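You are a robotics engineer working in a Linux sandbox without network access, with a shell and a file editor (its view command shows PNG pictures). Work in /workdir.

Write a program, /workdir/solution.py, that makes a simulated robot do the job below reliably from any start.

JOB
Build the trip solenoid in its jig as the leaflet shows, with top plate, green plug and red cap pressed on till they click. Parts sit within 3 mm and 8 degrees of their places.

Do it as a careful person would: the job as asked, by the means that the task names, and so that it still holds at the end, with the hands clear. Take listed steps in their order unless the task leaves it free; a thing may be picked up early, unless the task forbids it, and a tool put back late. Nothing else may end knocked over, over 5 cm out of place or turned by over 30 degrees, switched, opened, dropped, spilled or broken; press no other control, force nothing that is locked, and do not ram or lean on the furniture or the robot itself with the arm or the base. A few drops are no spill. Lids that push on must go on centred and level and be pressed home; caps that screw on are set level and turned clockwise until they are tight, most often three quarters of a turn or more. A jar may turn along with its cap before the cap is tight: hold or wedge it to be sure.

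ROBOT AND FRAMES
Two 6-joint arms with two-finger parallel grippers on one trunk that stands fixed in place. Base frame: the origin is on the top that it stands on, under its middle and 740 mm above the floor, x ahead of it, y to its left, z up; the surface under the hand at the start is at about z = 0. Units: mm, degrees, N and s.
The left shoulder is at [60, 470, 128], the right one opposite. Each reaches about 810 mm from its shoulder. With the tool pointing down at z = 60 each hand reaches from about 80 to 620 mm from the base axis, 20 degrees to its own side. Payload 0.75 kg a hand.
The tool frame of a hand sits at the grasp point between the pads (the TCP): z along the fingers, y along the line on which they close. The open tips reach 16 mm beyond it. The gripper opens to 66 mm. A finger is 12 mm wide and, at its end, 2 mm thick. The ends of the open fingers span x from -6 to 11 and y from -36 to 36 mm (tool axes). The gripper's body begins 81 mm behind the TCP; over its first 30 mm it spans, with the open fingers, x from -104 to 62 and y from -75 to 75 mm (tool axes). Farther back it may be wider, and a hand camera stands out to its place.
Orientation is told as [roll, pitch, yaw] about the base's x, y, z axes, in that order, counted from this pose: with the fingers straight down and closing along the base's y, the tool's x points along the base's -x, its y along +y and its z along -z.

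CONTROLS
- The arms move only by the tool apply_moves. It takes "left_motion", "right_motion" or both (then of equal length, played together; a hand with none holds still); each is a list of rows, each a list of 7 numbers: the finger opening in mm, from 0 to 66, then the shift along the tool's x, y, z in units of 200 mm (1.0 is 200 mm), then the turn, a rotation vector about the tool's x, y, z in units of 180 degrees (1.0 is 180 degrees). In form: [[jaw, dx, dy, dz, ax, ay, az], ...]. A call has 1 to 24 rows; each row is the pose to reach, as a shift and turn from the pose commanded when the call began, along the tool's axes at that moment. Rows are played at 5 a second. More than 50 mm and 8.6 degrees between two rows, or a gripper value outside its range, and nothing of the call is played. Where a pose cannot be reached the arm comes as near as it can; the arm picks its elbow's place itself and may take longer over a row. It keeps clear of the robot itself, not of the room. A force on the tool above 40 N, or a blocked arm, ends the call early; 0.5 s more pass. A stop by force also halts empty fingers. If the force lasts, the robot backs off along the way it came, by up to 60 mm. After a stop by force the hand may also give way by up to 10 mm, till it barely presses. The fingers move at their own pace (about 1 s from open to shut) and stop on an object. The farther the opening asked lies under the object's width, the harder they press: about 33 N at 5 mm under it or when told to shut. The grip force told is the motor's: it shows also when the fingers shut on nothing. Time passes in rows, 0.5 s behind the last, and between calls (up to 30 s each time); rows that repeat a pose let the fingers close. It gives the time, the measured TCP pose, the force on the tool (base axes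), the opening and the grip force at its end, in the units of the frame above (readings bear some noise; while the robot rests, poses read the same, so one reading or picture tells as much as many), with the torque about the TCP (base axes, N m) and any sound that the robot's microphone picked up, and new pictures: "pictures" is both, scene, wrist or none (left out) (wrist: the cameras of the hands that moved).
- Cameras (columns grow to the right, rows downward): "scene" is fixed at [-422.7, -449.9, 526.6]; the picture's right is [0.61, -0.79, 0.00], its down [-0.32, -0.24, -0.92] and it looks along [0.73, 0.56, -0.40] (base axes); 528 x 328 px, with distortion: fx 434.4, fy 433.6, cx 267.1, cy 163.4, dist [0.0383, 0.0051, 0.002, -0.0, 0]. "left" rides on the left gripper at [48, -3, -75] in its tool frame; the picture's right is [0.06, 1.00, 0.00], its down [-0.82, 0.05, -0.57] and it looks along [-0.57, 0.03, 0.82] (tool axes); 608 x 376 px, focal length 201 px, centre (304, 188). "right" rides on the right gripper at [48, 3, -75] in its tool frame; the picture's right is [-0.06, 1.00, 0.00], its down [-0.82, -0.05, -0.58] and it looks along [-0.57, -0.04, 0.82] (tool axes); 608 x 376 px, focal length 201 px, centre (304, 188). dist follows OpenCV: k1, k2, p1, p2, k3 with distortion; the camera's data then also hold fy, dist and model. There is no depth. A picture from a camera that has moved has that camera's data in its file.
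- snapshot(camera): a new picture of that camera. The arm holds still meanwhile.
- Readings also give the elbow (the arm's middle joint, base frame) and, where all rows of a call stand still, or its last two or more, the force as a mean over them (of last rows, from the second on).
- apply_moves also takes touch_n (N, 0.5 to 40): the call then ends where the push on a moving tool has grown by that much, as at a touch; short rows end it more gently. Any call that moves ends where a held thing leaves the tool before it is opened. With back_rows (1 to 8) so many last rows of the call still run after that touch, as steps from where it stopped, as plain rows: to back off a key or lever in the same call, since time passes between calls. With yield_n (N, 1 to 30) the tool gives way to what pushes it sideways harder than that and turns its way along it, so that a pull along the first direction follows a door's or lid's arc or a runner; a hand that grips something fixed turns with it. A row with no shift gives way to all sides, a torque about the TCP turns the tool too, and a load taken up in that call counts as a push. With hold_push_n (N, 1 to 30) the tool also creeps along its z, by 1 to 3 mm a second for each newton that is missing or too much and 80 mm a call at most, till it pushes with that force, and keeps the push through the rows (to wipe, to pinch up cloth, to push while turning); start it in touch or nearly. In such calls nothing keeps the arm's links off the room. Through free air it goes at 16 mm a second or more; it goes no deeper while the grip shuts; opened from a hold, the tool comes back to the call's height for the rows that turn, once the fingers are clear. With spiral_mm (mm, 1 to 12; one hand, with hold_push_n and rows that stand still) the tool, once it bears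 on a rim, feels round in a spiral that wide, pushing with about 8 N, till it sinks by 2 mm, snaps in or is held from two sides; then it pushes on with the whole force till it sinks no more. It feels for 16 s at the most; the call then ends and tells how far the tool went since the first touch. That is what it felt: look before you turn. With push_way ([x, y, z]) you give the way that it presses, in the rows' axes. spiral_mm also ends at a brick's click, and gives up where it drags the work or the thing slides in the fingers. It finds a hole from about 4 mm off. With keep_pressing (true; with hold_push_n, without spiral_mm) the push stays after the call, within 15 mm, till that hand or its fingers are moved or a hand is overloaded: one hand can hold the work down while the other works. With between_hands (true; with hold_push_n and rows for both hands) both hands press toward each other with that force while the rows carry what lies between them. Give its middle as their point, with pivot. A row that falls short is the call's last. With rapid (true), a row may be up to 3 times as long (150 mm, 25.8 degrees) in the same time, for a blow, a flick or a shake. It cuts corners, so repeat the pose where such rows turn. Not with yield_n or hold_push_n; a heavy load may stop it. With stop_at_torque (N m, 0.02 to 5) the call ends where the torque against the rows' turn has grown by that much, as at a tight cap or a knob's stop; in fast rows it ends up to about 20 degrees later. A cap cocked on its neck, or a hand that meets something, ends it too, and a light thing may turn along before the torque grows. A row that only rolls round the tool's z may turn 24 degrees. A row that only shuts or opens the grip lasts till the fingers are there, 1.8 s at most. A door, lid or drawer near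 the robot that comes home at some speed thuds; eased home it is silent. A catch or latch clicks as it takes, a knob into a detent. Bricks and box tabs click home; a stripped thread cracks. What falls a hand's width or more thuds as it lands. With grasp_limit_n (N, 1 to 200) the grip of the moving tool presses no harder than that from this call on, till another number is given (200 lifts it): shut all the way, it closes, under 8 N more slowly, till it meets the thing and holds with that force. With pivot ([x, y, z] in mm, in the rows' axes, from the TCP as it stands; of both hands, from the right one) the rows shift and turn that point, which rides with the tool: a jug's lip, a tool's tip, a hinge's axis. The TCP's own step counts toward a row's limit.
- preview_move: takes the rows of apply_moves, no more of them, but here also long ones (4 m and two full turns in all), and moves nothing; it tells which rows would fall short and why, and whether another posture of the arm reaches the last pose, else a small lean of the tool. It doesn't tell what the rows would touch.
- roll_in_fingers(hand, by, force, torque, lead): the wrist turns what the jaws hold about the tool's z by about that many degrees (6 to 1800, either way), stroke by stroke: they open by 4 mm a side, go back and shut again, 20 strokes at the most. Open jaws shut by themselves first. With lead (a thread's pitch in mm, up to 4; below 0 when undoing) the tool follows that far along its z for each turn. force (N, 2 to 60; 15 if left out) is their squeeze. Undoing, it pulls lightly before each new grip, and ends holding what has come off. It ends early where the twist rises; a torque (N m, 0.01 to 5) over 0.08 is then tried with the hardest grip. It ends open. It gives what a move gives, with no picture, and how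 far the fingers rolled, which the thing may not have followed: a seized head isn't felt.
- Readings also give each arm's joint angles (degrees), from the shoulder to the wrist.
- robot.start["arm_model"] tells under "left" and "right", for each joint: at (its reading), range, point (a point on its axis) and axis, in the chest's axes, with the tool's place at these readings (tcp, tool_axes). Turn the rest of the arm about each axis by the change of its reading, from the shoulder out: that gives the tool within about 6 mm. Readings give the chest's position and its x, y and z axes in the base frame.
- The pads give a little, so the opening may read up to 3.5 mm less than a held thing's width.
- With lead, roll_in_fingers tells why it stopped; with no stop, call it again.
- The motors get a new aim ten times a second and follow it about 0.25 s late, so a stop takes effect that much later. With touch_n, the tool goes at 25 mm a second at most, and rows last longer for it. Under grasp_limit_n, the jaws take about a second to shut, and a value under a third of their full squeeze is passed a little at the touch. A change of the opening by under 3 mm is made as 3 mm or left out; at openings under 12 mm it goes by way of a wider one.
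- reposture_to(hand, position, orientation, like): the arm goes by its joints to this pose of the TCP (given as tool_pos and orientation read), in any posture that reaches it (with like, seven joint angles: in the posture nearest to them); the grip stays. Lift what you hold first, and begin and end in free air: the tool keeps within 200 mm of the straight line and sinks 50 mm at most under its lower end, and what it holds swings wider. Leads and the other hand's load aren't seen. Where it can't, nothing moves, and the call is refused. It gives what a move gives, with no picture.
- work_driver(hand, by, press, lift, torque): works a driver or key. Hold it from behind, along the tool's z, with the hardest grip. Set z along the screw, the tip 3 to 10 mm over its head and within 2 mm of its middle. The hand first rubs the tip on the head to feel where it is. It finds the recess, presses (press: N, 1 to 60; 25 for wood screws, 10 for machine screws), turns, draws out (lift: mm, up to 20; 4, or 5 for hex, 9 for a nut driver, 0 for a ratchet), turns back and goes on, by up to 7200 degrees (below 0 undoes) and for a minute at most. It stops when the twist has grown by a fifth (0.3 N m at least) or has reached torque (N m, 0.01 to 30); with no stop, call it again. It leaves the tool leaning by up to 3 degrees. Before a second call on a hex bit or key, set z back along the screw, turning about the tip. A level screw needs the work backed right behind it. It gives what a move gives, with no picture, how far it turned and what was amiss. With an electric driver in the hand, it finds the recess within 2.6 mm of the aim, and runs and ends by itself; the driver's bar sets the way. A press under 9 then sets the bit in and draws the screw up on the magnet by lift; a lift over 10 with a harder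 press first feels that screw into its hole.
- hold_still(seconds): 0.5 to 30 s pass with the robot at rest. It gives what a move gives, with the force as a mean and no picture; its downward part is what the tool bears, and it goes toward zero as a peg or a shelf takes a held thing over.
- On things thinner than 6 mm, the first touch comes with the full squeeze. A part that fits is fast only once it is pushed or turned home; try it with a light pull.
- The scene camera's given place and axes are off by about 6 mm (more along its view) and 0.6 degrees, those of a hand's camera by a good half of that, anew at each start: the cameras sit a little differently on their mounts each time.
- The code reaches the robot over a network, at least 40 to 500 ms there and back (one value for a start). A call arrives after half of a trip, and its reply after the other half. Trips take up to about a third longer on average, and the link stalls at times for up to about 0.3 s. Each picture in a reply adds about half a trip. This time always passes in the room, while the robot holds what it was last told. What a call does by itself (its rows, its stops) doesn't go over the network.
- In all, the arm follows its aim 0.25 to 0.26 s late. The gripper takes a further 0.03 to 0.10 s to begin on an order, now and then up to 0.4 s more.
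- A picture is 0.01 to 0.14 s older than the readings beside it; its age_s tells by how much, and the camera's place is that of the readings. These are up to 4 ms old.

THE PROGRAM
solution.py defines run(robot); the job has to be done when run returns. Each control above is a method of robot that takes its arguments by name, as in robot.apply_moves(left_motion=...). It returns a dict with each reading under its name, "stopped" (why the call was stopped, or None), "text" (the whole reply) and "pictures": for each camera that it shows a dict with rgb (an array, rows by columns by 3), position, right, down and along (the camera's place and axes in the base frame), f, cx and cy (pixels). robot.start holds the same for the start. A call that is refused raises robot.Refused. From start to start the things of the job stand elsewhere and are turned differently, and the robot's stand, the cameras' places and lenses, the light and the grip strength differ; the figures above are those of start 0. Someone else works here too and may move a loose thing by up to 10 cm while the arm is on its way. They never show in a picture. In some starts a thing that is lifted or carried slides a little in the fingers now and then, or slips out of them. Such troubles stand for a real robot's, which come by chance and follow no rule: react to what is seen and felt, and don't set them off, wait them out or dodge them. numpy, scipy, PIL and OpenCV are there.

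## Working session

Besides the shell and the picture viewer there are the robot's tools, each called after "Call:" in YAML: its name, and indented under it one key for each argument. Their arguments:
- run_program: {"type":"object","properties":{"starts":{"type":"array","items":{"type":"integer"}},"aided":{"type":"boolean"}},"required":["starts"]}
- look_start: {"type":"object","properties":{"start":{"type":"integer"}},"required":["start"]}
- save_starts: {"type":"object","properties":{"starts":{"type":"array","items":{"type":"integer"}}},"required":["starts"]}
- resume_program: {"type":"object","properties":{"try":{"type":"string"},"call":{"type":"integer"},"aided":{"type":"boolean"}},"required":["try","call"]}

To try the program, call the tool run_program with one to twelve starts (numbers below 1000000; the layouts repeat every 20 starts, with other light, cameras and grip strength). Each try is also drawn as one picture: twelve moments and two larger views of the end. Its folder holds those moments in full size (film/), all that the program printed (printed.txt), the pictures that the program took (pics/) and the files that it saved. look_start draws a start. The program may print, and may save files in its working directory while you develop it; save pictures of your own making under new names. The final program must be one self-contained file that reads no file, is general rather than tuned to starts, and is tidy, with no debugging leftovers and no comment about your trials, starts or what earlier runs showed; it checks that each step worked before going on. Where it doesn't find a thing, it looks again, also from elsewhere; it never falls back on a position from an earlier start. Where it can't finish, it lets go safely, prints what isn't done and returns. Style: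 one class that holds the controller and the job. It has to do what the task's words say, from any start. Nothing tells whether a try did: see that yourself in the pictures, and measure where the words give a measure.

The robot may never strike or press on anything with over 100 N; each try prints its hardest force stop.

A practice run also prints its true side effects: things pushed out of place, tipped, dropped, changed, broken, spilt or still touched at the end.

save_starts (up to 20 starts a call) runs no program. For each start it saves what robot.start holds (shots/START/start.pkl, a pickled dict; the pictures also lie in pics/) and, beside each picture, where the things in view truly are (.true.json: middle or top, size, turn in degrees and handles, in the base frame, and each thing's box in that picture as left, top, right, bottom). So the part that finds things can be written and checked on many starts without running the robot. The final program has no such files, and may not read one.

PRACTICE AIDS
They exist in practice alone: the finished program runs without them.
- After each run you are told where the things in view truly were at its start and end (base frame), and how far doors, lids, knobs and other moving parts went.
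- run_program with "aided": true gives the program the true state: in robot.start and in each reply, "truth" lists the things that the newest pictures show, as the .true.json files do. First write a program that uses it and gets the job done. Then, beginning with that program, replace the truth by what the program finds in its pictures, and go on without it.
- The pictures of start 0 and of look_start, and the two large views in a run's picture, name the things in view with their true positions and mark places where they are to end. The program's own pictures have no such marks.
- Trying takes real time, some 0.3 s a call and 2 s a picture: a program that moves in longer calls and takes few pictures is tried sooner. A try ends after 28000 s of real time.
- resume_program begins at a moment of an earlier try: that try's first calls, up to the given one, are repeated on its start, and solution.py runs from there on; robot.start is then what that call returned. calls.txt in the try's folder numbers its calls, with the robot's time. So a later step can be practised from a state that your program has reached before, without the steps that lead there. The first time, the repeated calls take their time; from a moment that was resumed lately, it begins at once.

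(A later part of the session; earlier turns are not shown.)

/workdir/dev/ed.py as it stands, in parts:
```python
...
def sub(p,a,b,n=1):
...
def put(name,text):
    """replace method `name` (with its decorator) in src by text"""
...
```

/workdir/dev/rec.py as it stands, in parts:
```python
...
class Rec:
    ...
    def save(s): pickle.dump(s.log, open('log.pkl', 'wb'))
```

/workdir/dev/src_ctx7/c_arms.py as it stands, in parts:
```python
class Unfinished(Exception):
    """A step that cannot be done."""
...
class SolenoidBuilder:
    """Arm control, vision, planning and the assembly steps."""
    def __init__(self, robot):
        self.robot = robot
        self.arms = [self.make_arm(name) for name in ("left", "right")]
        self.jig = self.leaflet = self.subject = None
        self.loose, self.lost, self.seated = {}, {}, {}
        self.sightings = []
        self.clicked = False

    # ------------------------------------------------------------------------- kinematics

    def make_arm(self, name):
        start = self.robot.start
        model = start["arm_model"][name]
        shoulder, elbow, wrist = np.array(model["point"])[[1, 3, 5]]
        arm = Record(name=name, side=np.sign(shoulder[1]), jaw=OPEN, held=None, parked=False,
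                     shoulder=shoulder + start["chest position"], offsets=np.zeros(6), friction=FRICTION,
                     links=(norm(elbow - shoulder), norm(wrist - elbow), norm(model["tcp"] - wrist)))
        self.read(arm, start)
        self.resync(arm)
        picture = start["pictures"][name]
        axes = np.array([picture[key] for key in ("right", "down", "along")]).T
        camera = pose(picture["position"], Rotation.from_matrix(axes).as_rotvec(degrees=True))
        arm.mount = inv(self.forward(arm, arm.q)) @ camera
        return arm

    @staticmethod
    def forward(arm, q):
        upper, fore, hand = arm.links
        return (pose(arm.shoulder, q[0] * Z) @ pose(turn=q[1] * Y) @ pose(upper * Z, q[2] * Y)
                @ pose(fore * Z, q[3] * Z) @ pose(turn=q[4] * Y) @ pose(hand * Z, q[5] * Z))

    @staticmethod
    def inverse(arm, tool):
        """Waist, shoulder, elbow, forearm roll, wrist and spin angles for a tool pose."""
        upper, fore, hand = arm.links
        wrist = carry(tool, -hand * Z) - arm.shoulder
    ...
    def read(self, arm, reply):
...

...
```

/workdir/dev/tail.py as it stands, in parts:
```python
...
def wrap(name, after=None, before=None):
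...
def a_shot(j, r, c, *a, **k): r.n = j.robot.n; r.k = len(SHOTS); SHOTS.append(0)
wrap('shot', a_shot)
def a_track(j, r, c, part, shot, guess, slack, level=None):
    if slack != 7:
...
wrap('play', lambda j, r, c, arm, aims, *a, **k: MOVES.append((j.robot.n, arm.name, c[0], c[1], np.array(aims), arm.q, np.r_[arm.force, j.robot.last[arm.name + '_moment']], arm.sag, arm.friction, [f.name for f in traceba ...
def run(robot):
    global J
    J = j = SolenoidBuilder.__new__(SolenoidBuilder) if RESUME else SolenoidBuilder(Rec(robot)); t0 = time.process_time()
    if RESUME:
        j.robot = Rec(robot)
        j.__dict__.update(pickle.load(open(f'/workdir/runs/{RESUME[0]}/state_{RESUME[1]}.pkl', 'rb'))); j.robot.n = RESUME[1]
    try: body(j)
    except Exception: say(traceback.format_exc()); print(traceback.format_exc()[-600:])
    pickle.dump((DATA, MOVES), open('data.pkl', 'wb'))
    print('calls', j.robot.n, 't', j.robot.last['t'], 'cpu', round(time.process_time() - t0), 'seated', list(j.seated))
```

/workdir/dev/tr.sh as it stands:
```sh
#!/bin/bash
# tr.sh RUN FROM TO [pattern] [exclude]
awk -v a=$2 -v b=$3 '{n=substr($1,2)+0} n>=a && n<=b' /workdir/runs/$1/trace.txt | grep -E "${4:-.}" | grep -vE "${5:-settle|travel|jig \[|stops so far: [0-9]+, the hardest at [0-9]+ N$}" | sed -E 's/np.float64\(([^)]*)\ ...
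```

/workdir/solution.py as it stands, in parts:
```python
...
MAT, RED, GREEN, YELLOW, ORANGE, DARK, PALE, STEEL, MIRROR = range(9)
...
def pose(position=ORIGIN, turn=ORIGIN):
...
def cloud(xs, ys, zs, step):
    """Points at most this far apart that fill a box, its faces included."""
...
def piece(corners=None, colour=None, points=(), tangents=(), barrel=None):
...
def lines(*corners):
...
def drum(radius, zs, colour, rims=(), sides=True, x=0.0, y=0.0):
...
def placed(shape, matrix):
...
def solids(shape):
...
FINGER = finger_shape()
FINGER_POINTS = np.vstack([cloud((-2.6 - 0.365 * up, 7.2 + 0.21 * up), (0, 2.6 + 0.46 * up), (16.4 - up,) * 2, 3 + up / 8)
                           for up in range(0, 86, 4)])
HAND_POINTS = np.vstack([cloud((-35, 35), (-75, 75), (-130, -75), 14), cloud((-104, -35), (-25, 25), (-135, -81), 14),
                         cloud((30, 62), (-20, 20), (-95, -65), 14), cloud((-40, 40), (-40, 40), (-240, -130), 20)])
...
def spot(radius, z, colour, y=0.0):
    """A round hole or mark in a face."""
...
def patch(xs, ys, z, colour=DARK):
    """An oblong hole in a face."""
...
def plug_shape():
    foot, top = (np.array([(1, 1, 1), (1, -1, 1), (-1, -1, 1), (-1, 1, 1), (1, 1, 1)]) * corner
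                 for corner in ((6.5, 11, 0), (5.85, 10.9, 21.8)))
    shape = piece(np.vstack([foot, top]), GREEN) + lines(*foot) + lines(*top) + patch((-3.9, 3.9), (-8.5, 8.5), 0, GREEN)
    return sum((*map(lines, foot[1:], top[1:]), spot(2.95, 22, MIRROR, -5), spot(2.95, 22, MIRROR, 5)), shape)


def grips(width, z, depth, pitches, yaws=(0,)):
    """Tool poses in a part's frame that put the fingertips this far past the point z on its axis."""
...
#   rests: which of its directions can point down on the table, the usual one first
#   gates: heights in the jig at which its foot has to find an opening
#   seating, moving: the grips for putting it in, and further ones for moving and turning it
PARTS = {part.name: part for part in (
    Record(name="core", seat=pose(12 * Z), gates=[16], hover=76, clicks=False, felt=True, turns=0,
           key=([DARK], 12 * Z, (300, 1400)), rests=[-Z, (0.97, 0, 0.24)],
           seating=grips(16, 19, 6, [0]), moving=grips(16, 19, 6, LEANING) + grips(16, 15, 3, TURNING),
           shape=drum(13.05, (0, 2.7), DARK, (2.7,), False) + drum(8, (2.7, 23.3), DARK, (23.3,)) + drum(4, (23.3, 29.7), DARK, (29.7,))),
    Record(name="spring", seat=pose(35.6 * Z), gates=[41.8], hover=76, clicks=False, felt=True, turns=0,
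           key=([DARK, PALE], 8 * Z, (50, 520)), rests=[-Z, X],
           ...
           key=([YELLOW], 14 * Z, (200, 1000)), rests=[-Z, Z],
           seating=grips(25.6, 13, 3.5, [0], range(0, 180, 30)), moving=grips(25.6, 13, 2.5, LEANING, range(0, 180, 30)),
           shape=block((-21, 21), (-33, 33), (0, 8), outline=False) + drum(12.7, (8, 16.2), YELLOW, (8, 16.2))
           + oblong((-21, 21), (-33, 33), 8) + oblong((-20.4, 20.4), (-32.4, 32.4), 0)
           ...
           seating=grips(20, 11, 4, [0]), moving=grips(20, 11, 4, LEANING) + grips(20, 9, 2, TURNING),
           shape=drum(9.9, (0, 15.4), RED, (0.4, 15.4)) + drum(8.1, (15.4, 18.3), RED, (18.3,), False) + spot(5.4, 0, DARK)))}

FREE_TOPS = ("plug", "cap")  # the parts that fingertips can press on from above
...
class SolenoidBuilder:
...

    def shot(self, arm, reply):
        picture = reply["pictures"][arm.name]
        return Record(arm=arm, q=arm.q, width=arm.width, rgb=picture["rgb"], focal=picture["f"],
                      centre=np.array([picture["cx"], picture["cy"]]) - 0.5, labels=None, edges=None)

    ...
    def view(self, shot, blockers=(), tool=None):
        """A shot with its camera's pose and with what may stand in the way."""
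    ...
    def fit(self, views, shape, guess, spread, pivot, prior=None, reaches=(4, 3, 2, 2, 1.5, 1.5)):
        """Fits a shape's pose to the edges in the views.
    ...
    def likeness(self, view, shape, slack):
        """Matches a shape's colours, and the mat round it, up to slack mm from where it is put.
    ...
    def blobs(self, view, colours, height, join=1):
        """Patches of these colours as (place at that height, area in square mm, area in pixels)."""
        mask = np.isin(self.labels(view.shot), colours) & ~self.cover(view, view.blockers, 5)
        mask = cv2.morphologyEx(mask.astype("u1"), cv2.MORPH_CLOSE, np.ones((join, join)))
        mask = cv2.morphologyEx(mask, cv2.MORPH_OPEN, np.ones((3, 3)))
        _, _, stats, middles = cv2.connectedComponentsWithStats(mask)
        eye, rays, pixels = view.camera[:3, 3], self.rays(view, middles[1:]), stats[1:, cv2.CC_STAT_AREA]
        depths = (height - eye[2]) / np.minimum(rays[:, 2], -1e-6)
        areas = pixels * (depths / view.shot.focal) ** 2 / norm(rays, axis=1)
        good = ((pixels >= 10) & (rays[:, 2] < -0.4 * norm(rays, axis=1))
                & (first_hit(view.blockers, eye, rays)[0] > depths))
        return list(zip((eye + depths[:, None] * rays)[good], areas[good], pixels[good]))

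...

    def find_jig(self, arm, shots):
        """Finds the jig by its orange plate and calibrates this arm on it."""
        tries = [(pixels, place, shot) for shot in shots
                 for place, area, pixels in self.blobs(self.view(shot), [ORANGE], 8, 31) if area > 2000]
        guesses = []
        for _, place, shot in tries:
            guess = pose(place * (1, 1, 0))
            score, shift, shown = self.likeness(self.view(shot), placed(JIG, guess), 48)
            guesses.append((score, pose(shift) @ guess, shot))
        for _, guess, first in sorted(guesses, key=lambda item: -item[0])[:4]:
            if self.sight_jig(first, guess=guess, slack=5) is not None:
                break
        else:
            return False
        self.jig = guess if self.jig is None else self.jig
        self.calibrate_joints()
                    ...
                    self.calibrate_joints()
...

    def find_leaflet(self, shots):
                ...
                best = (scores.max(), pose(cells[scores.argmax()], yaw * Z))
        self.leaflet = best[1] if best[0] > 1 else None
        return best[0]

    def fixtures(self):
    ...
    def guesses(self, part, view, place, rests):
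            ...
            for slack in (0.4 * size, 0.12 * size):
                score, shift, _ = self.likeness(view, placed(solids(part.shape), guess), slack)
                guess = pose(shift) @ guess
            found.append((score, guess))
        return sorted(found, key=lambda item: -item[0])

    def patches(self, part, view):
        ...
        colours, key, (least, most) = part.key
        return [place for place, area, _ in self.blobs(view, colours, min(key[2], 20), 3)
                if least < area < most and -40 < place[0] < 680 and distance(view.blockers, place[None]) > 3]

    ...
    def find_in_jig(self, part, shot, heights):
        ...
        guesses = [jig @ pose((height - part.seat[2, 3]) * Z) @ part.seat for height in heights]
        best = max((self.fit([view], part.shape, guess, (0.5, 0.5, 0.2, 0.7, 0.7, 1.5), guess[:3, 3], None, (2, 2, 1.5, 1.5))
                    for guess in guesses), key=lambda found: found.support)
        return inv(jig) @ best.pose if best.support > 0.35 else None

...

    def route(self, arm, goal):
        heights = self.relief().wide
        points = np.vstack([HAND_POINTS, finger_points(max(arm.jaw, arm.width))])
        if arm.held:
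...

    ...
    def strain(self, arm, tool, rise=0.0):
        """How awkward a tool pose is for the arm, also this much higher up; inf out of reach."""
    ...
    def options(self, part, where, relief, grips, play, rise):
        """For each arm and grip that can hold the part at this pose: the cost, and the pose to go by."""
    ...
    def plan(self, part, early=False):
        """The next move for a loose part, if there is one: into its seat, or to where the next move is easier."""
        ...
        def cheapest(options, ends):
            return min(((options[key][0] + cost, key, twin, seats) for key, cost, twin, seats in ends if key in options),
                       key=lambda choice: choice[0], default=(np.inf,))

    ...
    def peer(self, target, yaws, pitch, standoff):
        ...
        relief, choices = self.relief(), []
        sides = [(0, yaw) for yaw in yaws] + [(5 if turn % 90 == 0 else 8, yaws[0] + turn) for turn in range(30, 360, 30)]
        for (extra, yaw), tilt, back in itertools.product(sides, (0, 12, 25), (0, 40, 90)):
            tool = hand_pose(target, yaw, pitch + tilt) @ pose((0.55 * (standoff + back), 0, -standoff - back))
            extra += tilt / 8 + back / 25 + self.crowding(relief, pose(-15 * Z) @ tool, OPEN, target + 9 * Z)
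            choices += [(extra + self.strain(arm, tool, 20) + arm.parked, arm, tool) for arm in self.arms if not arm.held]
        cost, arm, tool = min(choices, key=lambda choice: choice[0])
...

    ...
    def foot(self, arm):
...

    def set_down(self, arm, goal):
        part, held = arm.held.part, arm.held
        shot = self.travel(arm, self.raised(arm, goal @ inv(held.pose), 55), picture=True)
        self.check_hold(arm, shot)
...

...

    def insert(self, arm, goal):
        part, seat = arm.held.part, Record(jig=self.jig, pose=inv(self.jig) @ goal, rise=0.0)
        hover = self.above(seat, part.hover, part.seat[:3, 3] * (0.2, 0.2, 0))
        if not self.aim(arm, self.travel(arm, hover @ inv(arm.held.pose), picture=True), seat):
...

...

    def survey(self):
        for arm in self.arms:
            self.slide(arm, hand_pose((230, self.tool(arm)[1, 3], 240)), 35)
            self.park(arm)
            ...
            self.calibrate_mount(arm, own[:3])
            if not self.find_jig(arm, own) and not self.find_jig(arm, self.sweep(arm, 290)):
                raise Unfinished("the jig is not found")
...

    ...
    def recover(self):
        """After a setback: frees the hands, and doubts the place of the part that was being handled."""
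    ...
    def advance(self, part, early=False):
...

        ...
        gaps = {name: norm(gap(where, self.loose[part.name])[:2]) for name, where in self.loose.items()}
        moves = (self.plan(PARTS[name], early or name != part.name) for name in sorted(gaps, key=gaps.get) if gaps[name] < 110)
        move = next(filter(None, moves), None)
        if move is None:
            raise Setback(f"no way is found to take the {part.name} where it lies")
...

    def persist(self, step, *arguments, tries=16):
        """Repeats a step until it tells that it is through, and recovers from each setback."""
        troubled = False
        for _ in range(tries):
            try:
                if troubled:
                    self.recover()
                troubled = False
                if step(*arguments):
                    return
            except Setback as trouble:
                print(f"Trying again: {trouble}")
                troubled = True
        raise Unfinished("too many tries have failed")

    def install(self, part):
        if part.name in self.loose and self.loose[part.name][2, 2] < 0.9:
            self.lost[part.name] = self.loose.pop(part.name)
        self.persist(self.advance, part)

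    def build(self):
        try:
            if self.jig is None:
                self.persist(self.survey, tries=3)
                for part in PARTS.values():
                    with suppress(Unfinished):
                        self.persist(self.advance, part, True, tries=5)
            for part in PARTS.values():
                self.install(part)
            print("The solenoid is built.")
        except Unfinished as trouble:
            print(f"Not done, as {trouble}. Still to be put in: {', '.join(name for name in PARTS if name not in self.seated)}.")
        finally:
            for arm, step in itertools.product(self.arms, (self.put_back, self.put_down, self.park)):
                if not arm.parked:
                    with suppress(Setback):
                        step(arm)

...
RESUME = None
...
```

```bash
cd /workdir && python - <<'E'
import sys; sys.path.insert(0,'dev')
from ed import *
put('persist','''
    def persist(self, step, *arguments, tries=16):
        """Repeats a step until it tells that it is through, and recovers from each setback.

        A view so poor that a fit has no solution counts as a setback too.
        """
        for _ in range(tries):
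            try:
                if self.troubled:
                    self.recover()
                self.troubled = False
                if step(*arguments):
                    return
            except (Setback, np.linalg.LinAlgError) as trouble:
                print(f"Trying again: {trouble}")
                self.troubled = True
        raise Unfinished("too many tries have failed")

    def prepare(self):
        """Finds everything, and moves the parts that would be hemmed in later."""
        self.persist(self.survey, tries=3)
        for part in PARTS.values():
            with suppress(Unfinished):
                self.persist(self.advance, part, True, tries=5)
''')
put('install','''
    def install(self, part):
        """Puts a part into its seat. One that does not stand upright is looked at closely first."""
        if part.name in self.loose and self.loose[part.name][2, 2] < 0.9:
            self.lost[part.name] = self.loose.pop(part.name)
        self.persist(self.advance, part)
''')
put('build','''
    def build(self):
        """Does the job in the leaflet's order, and ends with the hands empty and clear."""
        try:
            self.prepare()
            for part in PARTS.values():
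                self.install(part)
            print("The solenoid is built.")
        except Unfinished as trouble:
            missing = ", ".join(name for name in PARTS if name not in self.seated)
            print(f"Not done, as {trouble}. Still to be put in: {missing}.")
        finally:
            for arm, step in itertools.product(self.arms, (self.put_back, self.put_down, self.park)):
                if not arm.parked:
                    with suppress(Setback):
                        step(arm)
''')
sub('c_arms' if 'self.clicked = False' in open('src/c_arms.py').read() else 'b_consts','        self.clicked = False\n','        self.clicked = self.troubled = False\n')
sub('i_job','''    def survey(self):
''','''    def survey(self):
        """Looks over the table with both hands, calibrates them, and finds the jig, the leaflet and the parts."""
''')
open('src/j_run.py','w').write('''

def run(robot):
    SolenoidBuilder(robot).build()
''')
sub('/workdir/dev/tail.py',"j.robot.n = RESUME[1]\n","j.robot.n = RESUME[1]; j.prepare = lambda: None; j.troubled = False\n")
E
cat > dev/final.sh <<'E'
#!/bin/bash
cd /workdir && cat src/*.py > solution.py && python -m py_compile solution.py && md5sum solution.py
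E
chmod +x dev/final.sh; dev/final.sh; python -m pyflakes solution.py 2>&1 | head; awk 'length>120{print FILENAME":"FNR": "length}' src/*.py; python - <<'E'
import ast,re
src=open('/workdir/solution.py').read(); t=ast.parse(src)
names=[n.name for n in ast.walk(t) if isinstance(n,(ast.FunctionDef,ast.ClassDef))]+[x.id for n in t.body if isinstance(n,ast.Assign) for tt in n.targets for x in ast.walk(tt) if isinstance(x,ast.Name)]
print('unused',[n for n in names if len(re.findall(r'\b'+n+r'\b',src))<2])
print('nodoc',[n.name for n in ast.walk(t) if isinstance(n,ast.FunctionDef) and not ast.get_docstring(n) and n.end_lineno-n.lineno>6])
for f in ast.walk(t):
    if isinstance(f,ast.FunctionDef):
        st={n.id for n in ast.walk(f) if isinstance(n,ast.Name) and isinstance(n.ctx,ast.Store)}|{a.arg for a in f.args.args}
        ld={n.id for n in ast.walk(f) if isinstance(n,ast.Name) and isinstance(n.ctx,ast.Load)}
        if st-ld-{'_'}: print(f.name,st-ld-{'_'})
E
```

```text
28fabfa529eaef4ac14215985727c8a6  solution.py
python3.13: No module named pyflakes
src/a_geometry.py:235: 122
src/b_consts.py:19: 121
src/b_consts.py:43: 138
src/b_consts.py:63: 121
src/b_consts.py:76: 126
src/e_find.py:186: 125
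src/g_plan.py:71: 121
src/g_plan.py:96: 122
src/g_plan.py:100: 122
src/i_job.py:75: 127
unused ['__init__']
nodoc ['placed', 'make_arm', 'route', 'set_down', 'insert']
shot {'self'}
find_jig {'shown', 'arm'}
track {'score'}
```

```bash
cd /workdir && python - <<'E'
import sys; sys.path.insert(0,'dev')
from ed import *
sub('a_geometry','''HAND_POINTS = np.vstack([cloud((-35, 35), (-75, 75), (-130, -75), 14), cloud((-104, -35), (-25, 25), (-135, -81), 14),''','''HAND_POINTS = np.vstack([cloud((-35, 35), (-75, 75), (-130, -75), 14), cloud((-104, -35), (-25, 25), (-135, -81), 14),''')
sub('a_geometry','''FINGER_POINTS = np.vstack([cloud((-2.6 - 0.365 * up, 7.2 + 0.21 * up), (0, 2.6 + 0.46 * up), (16.4 - up,) * 2, 3 + up / 8)
                           for up in range(0, 86, 4)])''','''FINGER_POINTS = np.vstack([
    cloud((-2.6 - 0.365 * up, 7.2 + 0.21 * up), (0, 2.6 + 0.46 * up), (16.4 - up, 16.4 - up), 3 + up / 8)
    for up in range(0, 86, 4)])''')
sub('b_consts','''    shape = piece(np.vstack([foot, top]), GREEN) + lines(*foot) + lines(*top) + patch((-3.9, 3.9), (-8.5, 8.5), 0, GREEN)
    return sum((*map(lines, foot[1:], top[1:]), spot(2.95, 22, MIRROR, -5), spot(2.95, 22, MIRROR, 5)), shape)''',
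'''    shape = piece(np.vstack([foot, top]), GREEN) + lines(*foot) + lines(*top)
    shape += patch((-3.9, 3.9), (-8.5, 8.5), 0, GREEN)
    return sum((*map(lines, foot[1:], top[1:]), spot(2.95, 22, MIRROR, -5), spot(2.95, 22, MIRROR, 5)), shape)''')
sub('b_consts','''drum(8, (2.7, 23.3), DARK, (23.3,)) + drum(4,''','''drum(8, (2.7, 23.3), DARK, (23.3,))
           + drum(4,''')
sub('b_consts','''range(0, 180, 30)), moving=grips(25.6''','''range(0, 180, 30)),
           moving=grips(25.6''')
sub('b_consts','''(18.3,), False) + spot(5.4, 0, DARK)))}''','''(18.3,), False)
           + spot(5.4, 0, DARK)))}''')
sub('b_consts','''#   gates: heights in the jig at which its foot has to find an opening
''','''#   gates: heights in the jig at which its foot has to find an opening
#   hover: height in the jig at which it is brought over its seat
#   clicks, felt: whether it has a catch, and whether its height in the hand is checked by touch
''')
sub('e_find','''        best = max((self.fit([view], part.shape, guess, (0.5, 0.5, 0.2, 0.7, 0.7, 1.5), guess[:3, 3], None, (2, 2, 1.5, 1.5))
                    for guess in guesses), key=lambda found: found.support)''','''        spread, reaches = (0.5, 0.5, 0.2, 0.7, 0.7, 1.5), (2, 2, 1.5, 1.5)
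        best = max((self.fit([view], part.shape, guess, spread, guess[:3, 3], None, reaches) for guess in guesses),
                   key=lambda found: found.support)''')
sub('g_plan','''            return min(((options[key][0] + cost, key, twin, seats) for key, cost, twin, seats in ends if key in options),
                       key=lambda choice: choice[0], default=(np.inf,))''','''            ways = ((options[key][0] + cost, key, twin, seats) for key, cost, twin, seats in ends if key in options)
            return min(ways, key=lambda way: way[0], default=(np.inf,))''')
sub('g_plan','''        sides = [(0, yaw) for yaw in yaws] + [(5 if''','''        sides = [(0, yaw) for yaw in yaws]
        sides += [(5 if''')
sub('g_plan','''            choices += [(extra + self.strain(arm, tool, 20) + arm.parked, arm, tool) for arm in self.arms if not arm.held]''',
'''            choices += [(extra + self.strain(arm, tool, 20) + arm.parked, arm, tool) for arm in self.arms]''')
sub('i_job','''        moves = (self.plan(PARTS[name], early or name != part.name) for name in sorted(gaps, key=gaps.get) if gaps[name] < 110)
''','''        moves = (self.plan(PARTS[name], early or name != part.name)
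                 for name in sorted(gaps, key=gaps.get) if gaps[name] < 110)
''')
sub('d_vision','''    def shot(self, arm, reply):
''','''    @staticmethod
    def shot(arm, reply):
''')
sub('e_find','''    def find_jig(self, arm, shots):
        """Finds the jig by its orange plate and calibrates this arm on it."""
        tries = [(pixels, place, shot) for shot in shots
                 for place, area, pixels in self.blobs(self.view(shot), [ORANGE], 8, 31) if area > 2000]
        guesses = []
        for _, place, shot in tries:
            guess = pose(place * (1, 1, 0))
            score, shift, shown = ''','''    def find_jig(self, shots):
        """Finds the jig by its orange plate, and calibrates the arm that took these shots on it."""
        seeds = [(place, shot) for shot in shots
                 for place, area in self.blobs(self.view(shot), [ORANGE], 8, 31) if area > 2000]
        guesses = []
        for place, shot in seeds:
            guess = pose(place * (1, 1, 0))
            score, shift, _ = ''')
sub('i_job','self.find_jig(arm, own) and not self.find_jig(arm, self.sweep','self.find_jig(own) and not self.find_jig(self.sweep')
sub('d_vision','as (place at that height, area in square mm, area in pixels)','as (place at that height, area in square mm)')
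sub('d_vision','areas[good], pixels[good]))','areas[good]))')
sub('e_find','for place, area, _ in self.blobs','for place, area in self.blobs')
sub('e_find','''        score, shift, _ = self.likeness(view, placed(solids(part.shape), guess), slack)
        guess = pose(shift * (slack > 2)) @ guess
''','''        if slack > 2:
            guess = pose(self.likeness(view, placed(solids(part.shape), guess), slack)[1]) @ guess
''')
sub('e_find','''        self.leaflet = best[1] if best[0] > 1 else None
        return best[0]
''','''        self.leaflet = best[1] if best[0] > 1 else None
''')
sub('c_arms' if 'def make_arm' in open('src/c_arms.py').read() else 'b_consts','''    def make_arm(self, name):
''','''    def make_arm(self, name):
        """An arm's links, camera mount and state, from what the robot tells at the start."""
''')
sub('f_motion','''    def route(self, arm, goal):
''','''    def route(self, arm, goal):
        """Joint readings along the lowest way to a pose that keeps the hand and its load clear of all things."""
''')
sub('h_handle','''    def set_down(self, arm, goal):
''','''    def set_down(self, arm, goal):
        """Sets the held part down on the table, and checks that it stays there."""
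''')
sub('h_handle','''    def insert(self, arm, goal):
''','''    def insert(self, arm, goal):
        """Puts the held part into its seat, and checks by its click or by sight that it is home."""
''')
sub('/workdir/dev/tail.py',"wrap('shot', a_shot)\n","_shot = SolenoidBuilder.shot; SolenoidBuilder.shot = lambda self, arm, reply: _shot(arm, reply); wrap('shot', a_shot)\n")
E
awk 'length>120{print FILENAME":"FNR": "length}' src/*.py; grep -n "blobs(\|find_jig(\|find_leaflet(" src/*.py; dev/build.sh body1 && echo built
```

```text
src/d_vision.py:196:    def blobs(self, view, colours, height, join=1):
src/e_find.py:4:    def find_jig(self, shots):
src/e_find.py:7:                 for place, area in self.blobs(self.view(shot), [ORANGE], 8, 31) if area > 2000]
src/e_find.py:26:    def find_leaflet(self, shots):
src/e_find.py:77:        return [place for place, area in self.blobs(view, colours, min(key[2], 20), 3)
src/i_job.py:24:            if not self.find_jig(own) and not self.find_jig(self.sweep(arm, 290)):
src/i_job.py:27:        self.find_leaflet(shots)
built
```

Call:
run_program:
  starts: [200,201,202,203,204,205,206,207,213,216,217,219]
  aided: true

```text
start 200: the program ran to its end; ended at 993 s after 367 calls; force stops 0; side effects: none; picture: runs/037_start200/film.png
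truly, at the start (base frame, mm): iron core middle [272.0, 44.0, 16.0], turned -66.0 degrees; return spring middle [360.0, -120.0, 8.0], turned -20.0 degrees; solenoid coil middle [215.0, 229.0, 24.0], turned 73.0 degrees; solenoid plunger middle [143.0, -105.0, 24.0], turned 98.0 degrees; top plate middle [342.0, -270.0, 8.0], turned 27.0 degrees; terminal plug middle [338.0, -73.0, 7.0], turned -34.0 degrees; striker cap middle [209.0, -145.0, 9.0], turned 147.0 degrees; solenoid yoke middle [342.0, 50.0, 41.0], turned -90.0 degrees; leaflet middle [604.0, 113.0, 133.0], turned -105.0 degrees
truly, at the end (base frame, mm): solenoid coil middle [342.0, 50.0, 40.0], turned -90.0 degrees; top plate middle [350.0, 50.0, 73.0], turned 90.0 degrees; terminal plug middle [320.0, 49.0, 43.0], turned 90.0 degrees; striker cap middle [350.0, 49.0, 99.0], turned 159.0 degrees; solenoid yoke middle [342.0, 50.0, 41.0], turned -90.0 degrees
Trying again: the left arm was stopped (stopped in row 9 (left hand): the held thing left the tool; the commanded pose is now the measured one)
Trying again: the right arm was stopped (stopped in row 10 (right hand): the held thing left the tool; the commanded pose is now the measured one)
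Trying again: the right arm was stopped (stopped in row 6 (right hand): the held thing left the tool; the commanded pose is now the measured one)
Trying again: the plate is not where it was
The solenoid is built.
calls 367 t 992.4 cpu 51 seated ['core', 'spring', 'coil', 'plunger', 'plate', 'plug', 'cap']

start 201: the program ran to its end; ended at 653 s after 286 calls; force stops 0; side effects: none; picture: runs/037_start201/film.png
truly, at the start (base frame, mm): iron core middle [322.0, -225.0, 16.0], turned 76.0 degrees; return spring middle [451.0, -54.0, 8.0], turned 118.0 degrees; solenoid coil middle [393.0, -152.0, 24.0], turned -98.0 degrees; solenoid plunger middle [454.0, 47.0, 24.0], turned -45.0 degrees; top plate middle [282.0, 68.0, 8.0], turned 133.0 degrees; terminal plug middle [300.0, -323.0, 7.0], turned 109.0 degrees; striker cap middle [203.0, -162.0, 9.0], turned 32.0 degrees; solenoid yoke middle [342.0, -50.0, 41.0], turned -90.0 degrees; leaflet middle [580.0, -152.0, 133.0], turned -90.0 degrees
truly, at the end (base frame, mm): solenoid coil middle [340.0, -50.0, 40.0], turned -88.0 degrees; solenoid plunger middle [350.0, -50.0, 76.0], turned -91.0 degrees; top plate middle [350.0, -50.0, 73.0], turned 90.0 degrees; terminal plug middle [319.0, -51.0, 43.0], turned -89.0 degrees; striker cap middle [350.0, -50.0, 99.0], turned 32.0 degrees; solenoid yoke middle [342.0, -50.0, 41.0], turned -90.0 degrees; leaflet middle [580.0, -152.0, 133.0], turned -90.0 degrees
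The solenoid is built.
calls 286 t 652.6 cpu 34 seated ['core', 'spring', 'coil', 'plunger', 'plate', 'plug', 'cap']

start 202: the program ran to its end; ended at 735 s after 291 calls; force stops 0; side effects: none; picture: runs/037_start202/film.png
truly, at the start (base frame, mm): iron core middle [110.0, 66.0, 16.0], turned -39.0 degrees; return spring middle [201.0, -65.0, 8.0], turned 69.0 degrees; solenoid coil middle [150.0, 153.0, 24.0], turned -83.0 degrees; solenoid plunger middle [130.0, -40.0, 24.0], turned 27.0 degrees; top plate middle [174.0, -142.0, 8.0], turned -160.0 degrees; terminal plug middle [69.0, -135.0, 7.0], turned 129.0 degrees; striker cap middle [279.0, -60.0, 9.0], turned -19.0 degrees; leaflet middle [443.0, 58.0, 133.0], turned -85.0 degrees; solenoid yoke middle [192.0, 50.0, 41.0], turned -90.0 degrees
truly, at the end (base frame, mm): solenoid coil middle [191.0, 50.0, 40.0], turned -92.0 degrees; solenoid plunger middle [201.0, 49.0, 76.0], turned 27.0 degrees; top plate middle [200.0, 50.0, 73.0], turned -90.0 degrees; terminal plug middle [170.0, 51.0, 43.0], turned -92.0 degrees; striker cap middle [201.0, 49.0, 99.0], turned -4.0 degrees; solenoid yoke middle [192.0, 50.0, 41.0], turned -90.0 degrees; leaflet middle [443.0, 58.0, 133.0], turned -85.0 degrees
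Trying again: the plunger does not go home
The solenoid is built.
calls 291 t 734.5 cpu 33 seated ['core', 'spring', 'coil', 'plunger', 'plate', 'plug', 'cap']

start 203: the program ran to its end; ended at 536 s after 210 calls; force stops 0; side effects: none; picture: runs/037_start203/film.png
truly, at the start (base frame, mm): iron core middle [149.0, 104.0, 16.0], turned 14.0 degrees; return spring middle [337.0, 121.0, 8.0], turned -165.0 degrees; solenoid coil middle [312.0, 199.0, 24.0], turned 176.0 degrees; solenoid plunger middle [293.0, 130.0, 24.0], turned 119.0 degrees; top plate middle [105.0, -124.0, 8.0], turned -163.0 degrees; terminal plug middle [274.0, -36.0, 7.0], turned 30.0 degrees; striker cap middle [417.0, 191.0, 9.0], turned -47.0 degrees; solenoid yoke middle [342.0, 50.0, 41.0], turned -90.0 degrees; leaflet middle [572.0, 102.0, 133.0], turned -88.0 degrees
truly, at the end (base frame, mm): solenoid coil middle [342.0, 49.0, 40.0], turned -90.0 degrees; solenoid plunger middle [352.0, 49.0, 76.0], turned 120.0 degrees; top plate middle [278.0, 30.0, 18.0], turned -105.0 degrees; terminal plug middle [274.0, -36.0, 7.0], turned 30.0 degrees; striker cap middle [417.0, 191.0, 9.0], turned -47.0 degrees; solenoid yoke middle [342.0, 50.0, 41.0], turned -90.0 degrees
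Trying again: the left arm was stopped (stopped in row 14 (left hand): the held thing left the tool; the commanded pose is now the measured one)
Not done, as the plate is not found. Still to be put in: plate, plug, cap.
calls 210 t 535.5 cpu 29 seated ['core', 'spring', 'coil', 'plunger']

start 204: the program ran to its end; ended at 590 s after 264 calls; force stops 0; side effects: none; picture: runs/037_start204/film.png
truly, at the start (base frame, mm): iron core middle [179.0, 149.0, 16.0], turned 39.0 degrees; return spring middle [130.0, -70.0, 8.0], turned -1.0 degrees; solenoid coil middle [194.0, 274.0, 24.0], turned -114.0 degrees; solenoid plunger middle [287.0, -105.0, 24.0], turned -133.0 degrees; top plate middle [196.0, -123.0, 8.0], turned -7.0 degrees; terminal plug middle [249.0, 146.0, 7.0], turned -174.0 degrees; striker cap middle [315.0, 45.0, 9.0], turned -74.0 degrees; solenoid yoke middle [242.0, 50.0, 41.0], turned -90.0 degrees; leaflet middle [470.0, 108.0, 133.0], turned -86.0 degrees
truly, at the end (base frame, mm): solenoid coil middle [242.0, 51.0, 40.0], turned -90.0 degrees; solenoid plunger middle [251.0, 50.0, 76.0], turned 3.0 degrees; top plate middle [250.0, 50.0, 73.0], turned 90.0 degrees; terminal plug middle [220.0, 51.0, 43.0], turned 90.0 degrees; striker cap middle [251.0, 50.0, 99.0], turned 30.0 degrees; leaflet middle [470.0, 108.0, 133.0], turned -86.0 degrees; solenoid yoke middle [242.0, 50.0, 41.0], turned -90.0 degrees
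The solenoid is built.
calls 264 t 590.4 cpu 31 seated ['core', 'spring', 'coil', 'plunger', 'plate', 'plug', 'cap']

start 205: the program ran to its end; ended at 688 s after 285 calls; force stops 0; side effects: none; picture: runs/037_start205/film.png
truly, at the start (base frame, mm): iron core middle [373.0, 36.0, 16.0], turned -145.0 degrees; return spring middle [189.0, 315.0, 8.0], turned 73.0 degrees; solenoid coil middle [249.0, -24.0, 24.0], turned -160.0 degrees; solenoid plunger middle [356.0, -138.0, 24.0], turned 170.0 degrees; top plate middle [355.0, -65.0, 8.0], turned 74.0 degrees; terminal plug middle [301.0, -156.0, 7.0], turned 43.0 degrees; striker cap middle [144.0, -157.0, 9.0], turned 36.0 degrees; solenoid yoke middle [292.0, 100.0, 41.0], turned -90.0 degrees; leaflet middle [567.0, 101.0, 133.0], turned -101.0 degrees
truly, at the end (base frame, mm): solenoid coil middle [291.0, 99.0, 40.0], turned -90.0 degrees; top plate middle [300.0, 100.0, 73.0], turned 90.0 degrees; terminal plug middle [270.0, 99.0, 43.0], turned 90.0 degrees; striker cap middle [300.0, 100.0, 99.0], turned 36.0 degrees; solenoid yoke middle [292.0, 100.0, 41.0], turned -90.0 degrees
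Trying again: the plate is not where it was
The solenoid is built.
calls 285 t 688.2 cpu 40 seated ['core', 'spring', 'coil', 'plunger', 'plate', 'plug', 'cap']

start 206: the program ran to its end; ended at 791 s after 341 calls; force stops 0; side effects: none; picture: runs/037_start206/film.png
truly, at the start (base frame, mm): iron core middle [348.0, -21.0, 16.0], turned 105.0 degrees; return spring middle [146.0, 73.0, 8.0], turned -129.0 degrees; solenoid coil middle [201.0, 176.0, 24.0], turned 112.0 degrees; solenoid plunger middle [313.0, 231.0, 24.0], turned -156.0 degrees; top plate middle [216.0, -147.0, 8.0], turned 154.0 degrees; terminal plug middle [253.0, -62.0, 7.0], turned 168.0 degrees; striker cap middle [200.0, -10.0, 9.0], turned -29.0 degrees; solenoid yoke middle [292.0, 50.0, 41.0], turned -90.0 degrees; leaflet middle [550.0, -17.0, 133.0], turned -90.0 degrees
truly, at the end (base frame, mm): solenoid coil middle [291.0, 50.0, 40.0], turned -90.0 degrees; top plate middle [300.0, 50.0, 73.0], turned 90.0 degrees; terminal plug middle [270.0, 50.0, 43.0], turned -90.0 degrees; striker cap middle [300.0, 49.0, 99.0], turned -28.0 degrees; solenoid yoke middle [292.0, 50.0, 41.0], turned -90.0 degrees
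Trying again: the left arm was stopped (stopped in row 7 (left hand): the held thing left the tool; the commanded pose is now the measured one)
Trying again: the right arm was stopped (stopped in row 8 (right hand): the held thing left the tool; the commanded pose is now the measured one)
Trying again: the right arm was stopped (stopped in row 5 (right hand): the held thing left the tool; the commanded pose is now the measured one)
The solenoid is built.
calls 341 t 790.8 cpu 48 seated ['core', 'spring', 'coil', 'plunger', 'plate', 'plug', 'cap']

start 207: the program ran to its end; ended at 691 s after 256 calls; force stops 0; side effects: none; picture: runs/037_start207/film.png
truly, at the start (base frame, mm): iron core middle [152.0, -17.0, 16.0], turned 154.0 degrees; return spring middle [414.0, 336.0, 8.0], turned -41.0 degrees; solenoid coil middle [155.0, 91.0, 24.0], turned 127.0 degrees; solenoid plunger middle [420.0, 50.0, 24.0], turned 151.0 degrees; top plate middle [375.0, -103.0, 8.0], turned 34.0 degrees; terminal plug middle [313.0, 147.0, 7.0], turned -69.0 degrees; striker cap middle [234.0, -74.0, 9.0], turned -47.0 degrees; solenoid yoke middle [342.0, 50.0, 41.0], turned -90.0 degrees; leaflet middle [587.0, -4.0, 133.0], turned -85.0 degrees
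truly, at the end (base frame, mm): solenoid coil middle [341.0, 50.0, 40.0], turned -92.0 degrees; top plate middle [350.0, 50.0, 73.0], turned 90.0 degrees; terminal plug middle [319.0, 51.0, 43.0], turned 88.0 degrees; striker cap middle [350.0, 49.0, 99.0], turned 58.0 degrees; solenoid yoke middle [342.0, 50.0, 41.0], turned -90.0 degrees
The solenoid is built.
calls 256 t 691.1 cpu 31 seated ['core', 'spring', 'coil', 'plunger', 'plate', 'plug', 'cap']

start 213: the program ran to its end; ended at 656 s after 276 calls; force stops 0; side effects: none; picture: runs/037_start213/film.png
truly, at the start (base frame, mm): iron core middle [204.0, 187.0, 16.0], turned 54.0 degrees; return spring middle [162.0, -102.0, 8.0], turned -108.0 degrees; solenoid coil middle [286.0, 210.0, 24.0], turned 86.0 degrees; solenoid plunger middle [8.0, 116.0, 24.0], turned 135.0 degrees; top plate middle [300.0, -105.0, 8.0], turned -121.0 degrees; terminal plug middle [320.0, 91.0, 7.0], turned -29.0 degrees; striker cap middle [110.0, 123.0, 9.0], turned 58.0 degrees; leaflet middle [492.0, 141.0, 133.0], turned -84.0 degrees; solenoid yoke middle [242.0, 100.0, 41.0], turned -90.0 degrees
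truly, at the end (base frame, mm): solenoid coil middle [241.0, 100.0, 40.0], turned -90.0 degrees; top plate middle [250.0, 100.0, 73.0], turned -90.0 degrees; terminal plug middle [220.0, 100.0, 43.0], turned 90.0 degrees; striker cap middle [250.0, 100.0, 99.0], turned 60.0 degrees; solenoid yoke middle [242.0, 100.0, 41.0], turned -90.0 degrees; leaflet middle [492.0, 141.0, 133.0], turned -84.0 degrees
Trying again: the plate is not where it was
The solenoid is built.
calls 276 t 656.3 cpu 36 seated ['core', 'spring', 'coil', 'plunger', 'plate', 'plug', 'cap']

start 216: the program ran to its end; ended at 513 s after 229 calls; force stops 0; side effects: none; picture: runs/037_start216/film.png
truly, at the start (base frame, mm): iron core middle [181.0, 285.0, 16.0], turned -70.0 degrees; return spring middle [360.0, 198.0, 8.0], turned 119.0 degrees; solenoid coil middle [398.0, 453.0, 24.0], turned 42.0 degrees; solenoid plunger middle [452.0, 171.0, 24.0], turned 124.0 degrees; top plate middle [274.0, -17.0, 8.0], turned -103.0 degrees; terminal plug middle [426.0, -214.0, 7.0], turned -31.0 degrees; striker cap middle [158.0, -102.0, 9.0], turned -113.0 degrees; solenoid yoke middle [342.0, 100.0, 41.0], turned -90.0 degrees
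truly, at the end (base frame, mm): solenoid coil middle [341.0, 100.0, 40.0], turned -89.0 degrees; top plate middle [350.0, 100.0, 73.0], turned -90.0 degrees; terminal plug middle [320.0, 99.0, 43.0], turned 91.0 degrees; striker cap middle [350.0, 100.0, 99.0], turned 113.0 degrees; solenoid yoke middle [342.0, 100.0, 41.0], turned -90.0 degrees
The solenoid is built.
calls 229 t 513.0 cpu 28 seated ['core', 'spring', 'coil', 'plunger', 'plate', 'plug', 'cap']

start 217: the program ran to its end; ended at 1040 s after 396 calls; force stops 0; side effects: none; picture: runs/037_start217/film.png
truly, at the start (base frame, mm): iron core middle [121.0, 1.0, 16.0], turned -112.0 degrees; return spring middle [165.0, -81.0, 8.0], turned -177.0 degrees; solenoid coil middle [121.0, 72.0, 24.0], turned -50.0 degrees; solenoid plunger middle [180.0, -30.0, 24.0], turned -102.0 degrees; top plate middle [215.0, -139.0, 8.0], turned 180.0 degrees; terminal plug middle [254.0, -30.0, 7.0], turned -166.0 degrees; striker cap middle [144.0, -129.0, 9.0], turned -177.0 degrees; leaflet middle [452.0, -3.0, 133.0], turned -107.0 degrees; solenoid yoke middle [242.0, 50.0, 41.0], turned -90.0 degrees
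truly, at the end (base frame, mm): solenoid coil middle [241.0, 50.0, 40.0], turned -90.0 degrees; solenoid plunger middle [250.0, 50.0, 76.0], turned -88.0 degrees; top plate middle [250.0, 50.0, 73.0], turned -91.0 degrees; terminal plug middle [220.0, 50.0, 43.0], turned 89.0 degrees; striker cap middle [250.0, 50.0, 99.0], turned -61.0 degrees; solenoid yoke middle [242.0, 50.0, 41.0], turned -90.0 degrees
Trying again: the left arm was stopped (stopped in row 4 (left hand): the held thing left the tool; the commanded pose is now the measured one)
The solenoid is built.
calls 396 t 1040.2 cpu 55 seated ['core', 'spring', 'coil', 'plunger', 'plate', 'plug', 'cap']

start 219: the program ran to its end; ended at 746 s after 272 calls; force stops 0; side effects: none; picture: runs/037_start219/film.png
truly, at the start (base frame, mm): iron core middle [111.0, -153.0, 16.0], turned 78.0 degrees; return spring middle [183.0, -160.0, 8.0], turned 127.0 degrees; solenoid coil middle [95.0, 138.0, 24.0], turned -85.0 degrees; solenoid plunger middle [301.0, -119.0, 24.0], turned -52.0 degrees; top plate middle [244.0, -210.0, 8.0], turned 177.0 degrees; terminal plug middle [174.0, -339.0, 7.0], turned -1.0 degrees; striker cap middle [191.0, -271.0, 9.0], turned 53.0 degrees; leaflet middle [456.0, -125.0, 133.0], turned -83.0 degrees; solenoid yoke middle [242.0, -100.0, 41.0], turned -90.0 degrees
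truly, at the end (base frame, mm): solenoid coil middle [241.0, -99.0, 40.0], turned -90.0 degrees; solenoid plunger middle [250.0, -100.0, 76.0], turned -158.0 degrees; top plate middle [250.0, -100.0, 73.0], turned -90.0 degrees; terminal plug middle [220.0, -99.0, 43.0], turned 89.0 degrees; striker cap middle [250.0, -100.0, 99.0], turned 66.0 degrees; solenoid yoke middle [242.0, -100.0, 41.0], turned -90.0 degrees; leaflet middle [456.0, -125.0, 133.0], turned -83.0 degrees
Trying again: the core is not where it was
The solenoid is built.
calls 272 t 745.8 cpu 38 seated ['core', 'spring', 'coil', 'plunger', 'plate', 'plug', 'cap']
```

```bash
cd /workdir; n=$(grep "STATE plate" runs/037_start203/trace.txt | awk '{print $4}'); echo state $n; W=200 dev/tr.sh 037_start203 $n 400 "PLAN|SETBACK|EXAMINE|cand|travel|INJIG" "jig \[" | cut -c1-210; ls runs/037_start203/pics | grep png | sort -n | tail -42 | tr '\n' ' '
```

```text
state 125
[125] INJIG plunger [0.25 -0.12 0.01 0.07 0.26 0. ] [0.81] truth@125 [352, 49, 76] z[52, 100] tilt0 yaw120.0
[125] PLAN plate right [190. 0. 0.05] cost 7.0 tilt 0
[127] travel right [105.01 -122.29 78. ] err [4.01 5.33 5.72]
[135] travel right [189.98 1.65 81.59] err [-0.09 1.3 0.6 ]
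[144] PLAN plate left seats cost 2.0 tilt 0
[146] travel left [189.8 -0.79 78. ] err [-3.24 -4.98 13.24]
[154] play SETBACK the left arm was stopped (stopped in row 14 (left hand): the held thing left the tool; the commanded pose is now the measured one)
[154] travel SETBACK the left arm was stopped (stopped in row 14 (left hand): the held thing left the tool; the commanded pose is now the measured one)
[154] advance SETBACK the left arm was stopped (stopped in row 14 (left hand): the held thing left the tool; the commanded pose is now the measured one)
[158] travel left [270.33 133.3 190. ] err [-0.43 -0.46 1.24]
[160] travel right [270.33 -63.09 190. ] err [6.84 -3.18 2.32]
[160] cand plate [(0.73, 278, 24), (0.7, 278, 38)]
[161] travel right [236.92 0.54 49.46] err [-0.49 -2.36 1.48]
[161] EXAMINE plate [277.83 24.16 0.05] -> None [] truth@161 [278, 30, 18] z[0, 36] tilt31 yaw-105.0
[162] travel right [244.83 4.11 49.46] err [1.08 0.61 0.04]
[162] EXAMINE plate [278.23 37.51 0.05] -> None [] truth@162 [278, 30, 18] z[0, 36] tilt31 yaw-105.0
[182] cand plate [(0.72, 281, 26), (0.72, 281, 26)]
[183] travel right [240.36 2.4 49.46] err [0.11 0.44 4.17]
[183] EXAMINE plate [281.26 26.02 0.05] -> None [] truth@183 [278, 30, 18] z[0, 36] tilt31 yaw-105.0
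[184] travel right [239.69 2.26 49.46] err [1.33 0.66 0.23]
[184] EXAMINE plate [280.6 25.88 0.05] -> None [] truth@184 [278, 30, 18] z[0, 36] tilt31 yaw-105.0
[204] cand plate [(0.68, 281, 25), (0.65, 279, 34)]
[205] travel right [240.48 1.62 49.46] err [-0.27 0.16 4.07]
[205] EXAMINE plate [281.39 25.24 0.05] -> None [] truth@205 [278, 30, 18] z[0, 36] tilt31 yaw-105.0
[206] travel right [245.57 0.22 49.46] err [0.49 0.06 -2.64]
[206] EXAMINE plate [278.97 33.62 0.05] -> None [] truth@206 [278, 30, 18] z[0, 36] tilt31 yaw-105.0
188_left.png 190_left.png 194_left.png 196_right.png 198_right.png 199_right.png 202_left.png 203_left.png 205_left.png 206_left.png 207_left.png 208_left.png 209_left.png 210_left.png 214_right.png 215_right.png 216_right.png 217_right.png 218_right.png 219_right.png 220_right.png 221_right.png 223_right.png 224_right.png 227_left.png 228_left.png 229_left.png 231_left.png 232_left.png 233_left.png 234_left.png 235_left.png 238_right.png 239_right.png 241_right.png 242_right.png 243_right.png 244_right.png 245_right.png 246_right.png 247_right.png 248_right.png 
```

```bash
cd /workdir && ls runs/037_start203/pics | grep png | sort -n | sed -n '52,64p' | tr '\n' ' '; python - <<'E'
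from PIL import Image
d='/workdir/runs/037_start203/pics/'
fs=['196_right','198_right','199_right','194_left']
M=Image.new('RGB',(608*2,376*2))
for i,f in enumerate(fs): M.paste(Image.open(d+f+'.png').rotate(180),((i%2)*608,(i//2)*376))
M.save('/workdir/pics/m.png')
E
echo; for f in $(grep -l "held thing left" runs/03[67]*/trace.txt); do r=$(basename $(dirname $f)); grep -E "PLAN|advance SETBACK.*held thing|EXAMINE|hold " $f | awk -v r=$r '/PLAN/{p=$3" "$4" "$5} /hold /{h=$0; sub(/.*truth@[0-9]+ /,"",h)} /SETBACK/{row=$11; s=1; P=p; H=h} /EXAMINE/{if(s){e=$0; sub(/.*truth@[0-9]+ /,"",e); print r, P, "row", row, H, "->", e; s=0}}' ; done | sed -E 's/\.0([],])/\1/g'
```

```text
147_left.png 157_left.png 159_right.png 160_right.png 162_right.png 166_right.png 167_right.png 168_right.png 178_right.png 181_left.png 182_left.png 183_left.png 187_left.png 
036_start170 plate left seats row row [155, 38, 45] z[37, 53] tilt0 yaw106.0 -> [155, 38, 8] z[0, 16] tilt0 yaw106.0
036_start174 plate right seats row row [429, -409, 8] z[0, 16] tilt0 yaw167.0 -> [431, -410, 8] z[0, 16] tilt0 yaw167.0
037_start200 core left seats row row [272, 44, 16] z[0, 31] tilt0 yaw-66.0 -> [271, 48, 16] z[0, 31] tilt0 yaw-73.0
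037_start200 plunger right [190. row row [143, -105, 24] z[0, 48] tilt0 yaw98.0 -> [143, -106, 24] z[0, 48] tilt0 yaw99.0
037_start200 plunger right [190. row row [143, -107, 24] z[0, 48] tilt0 yaw99.0 -> [144, -109, 24] z[0, 48] tilt0 yaw106.0
037_start203 plate left seats row row [189, 5, 33] z[25, 42] tilt1 yaw-150.0 -> [278, 30, 18] z[0, 36] tilt31 yaw-105.0
037_start206 plunger left seats row row [313, 231, 24] z[0, 48] tilt0 yaw-156.0 -> [312, 232, 24] z[0, 48] tilt0 yaw-149.0
037_start206 plate right [160. row row [216, -147, 8] z[0, 16] tilt0 yaw154.0 -> [216, -150, 8] z[0, 16] tilt0 yaw155.0
037_start206 plate right [160. row row [215, -151, 38] z[30, 46] tilt1 yaw154.0 -> [217, -151, 8] z[0, 16] tilt0 yaw154.0
037_start217 plate left [320. row row [170, -57, 30] z[22, 39] tilt1 yaw-120.0 -> [101, -26, 8] z[0, 16] tilt0 yaw-122.0
```

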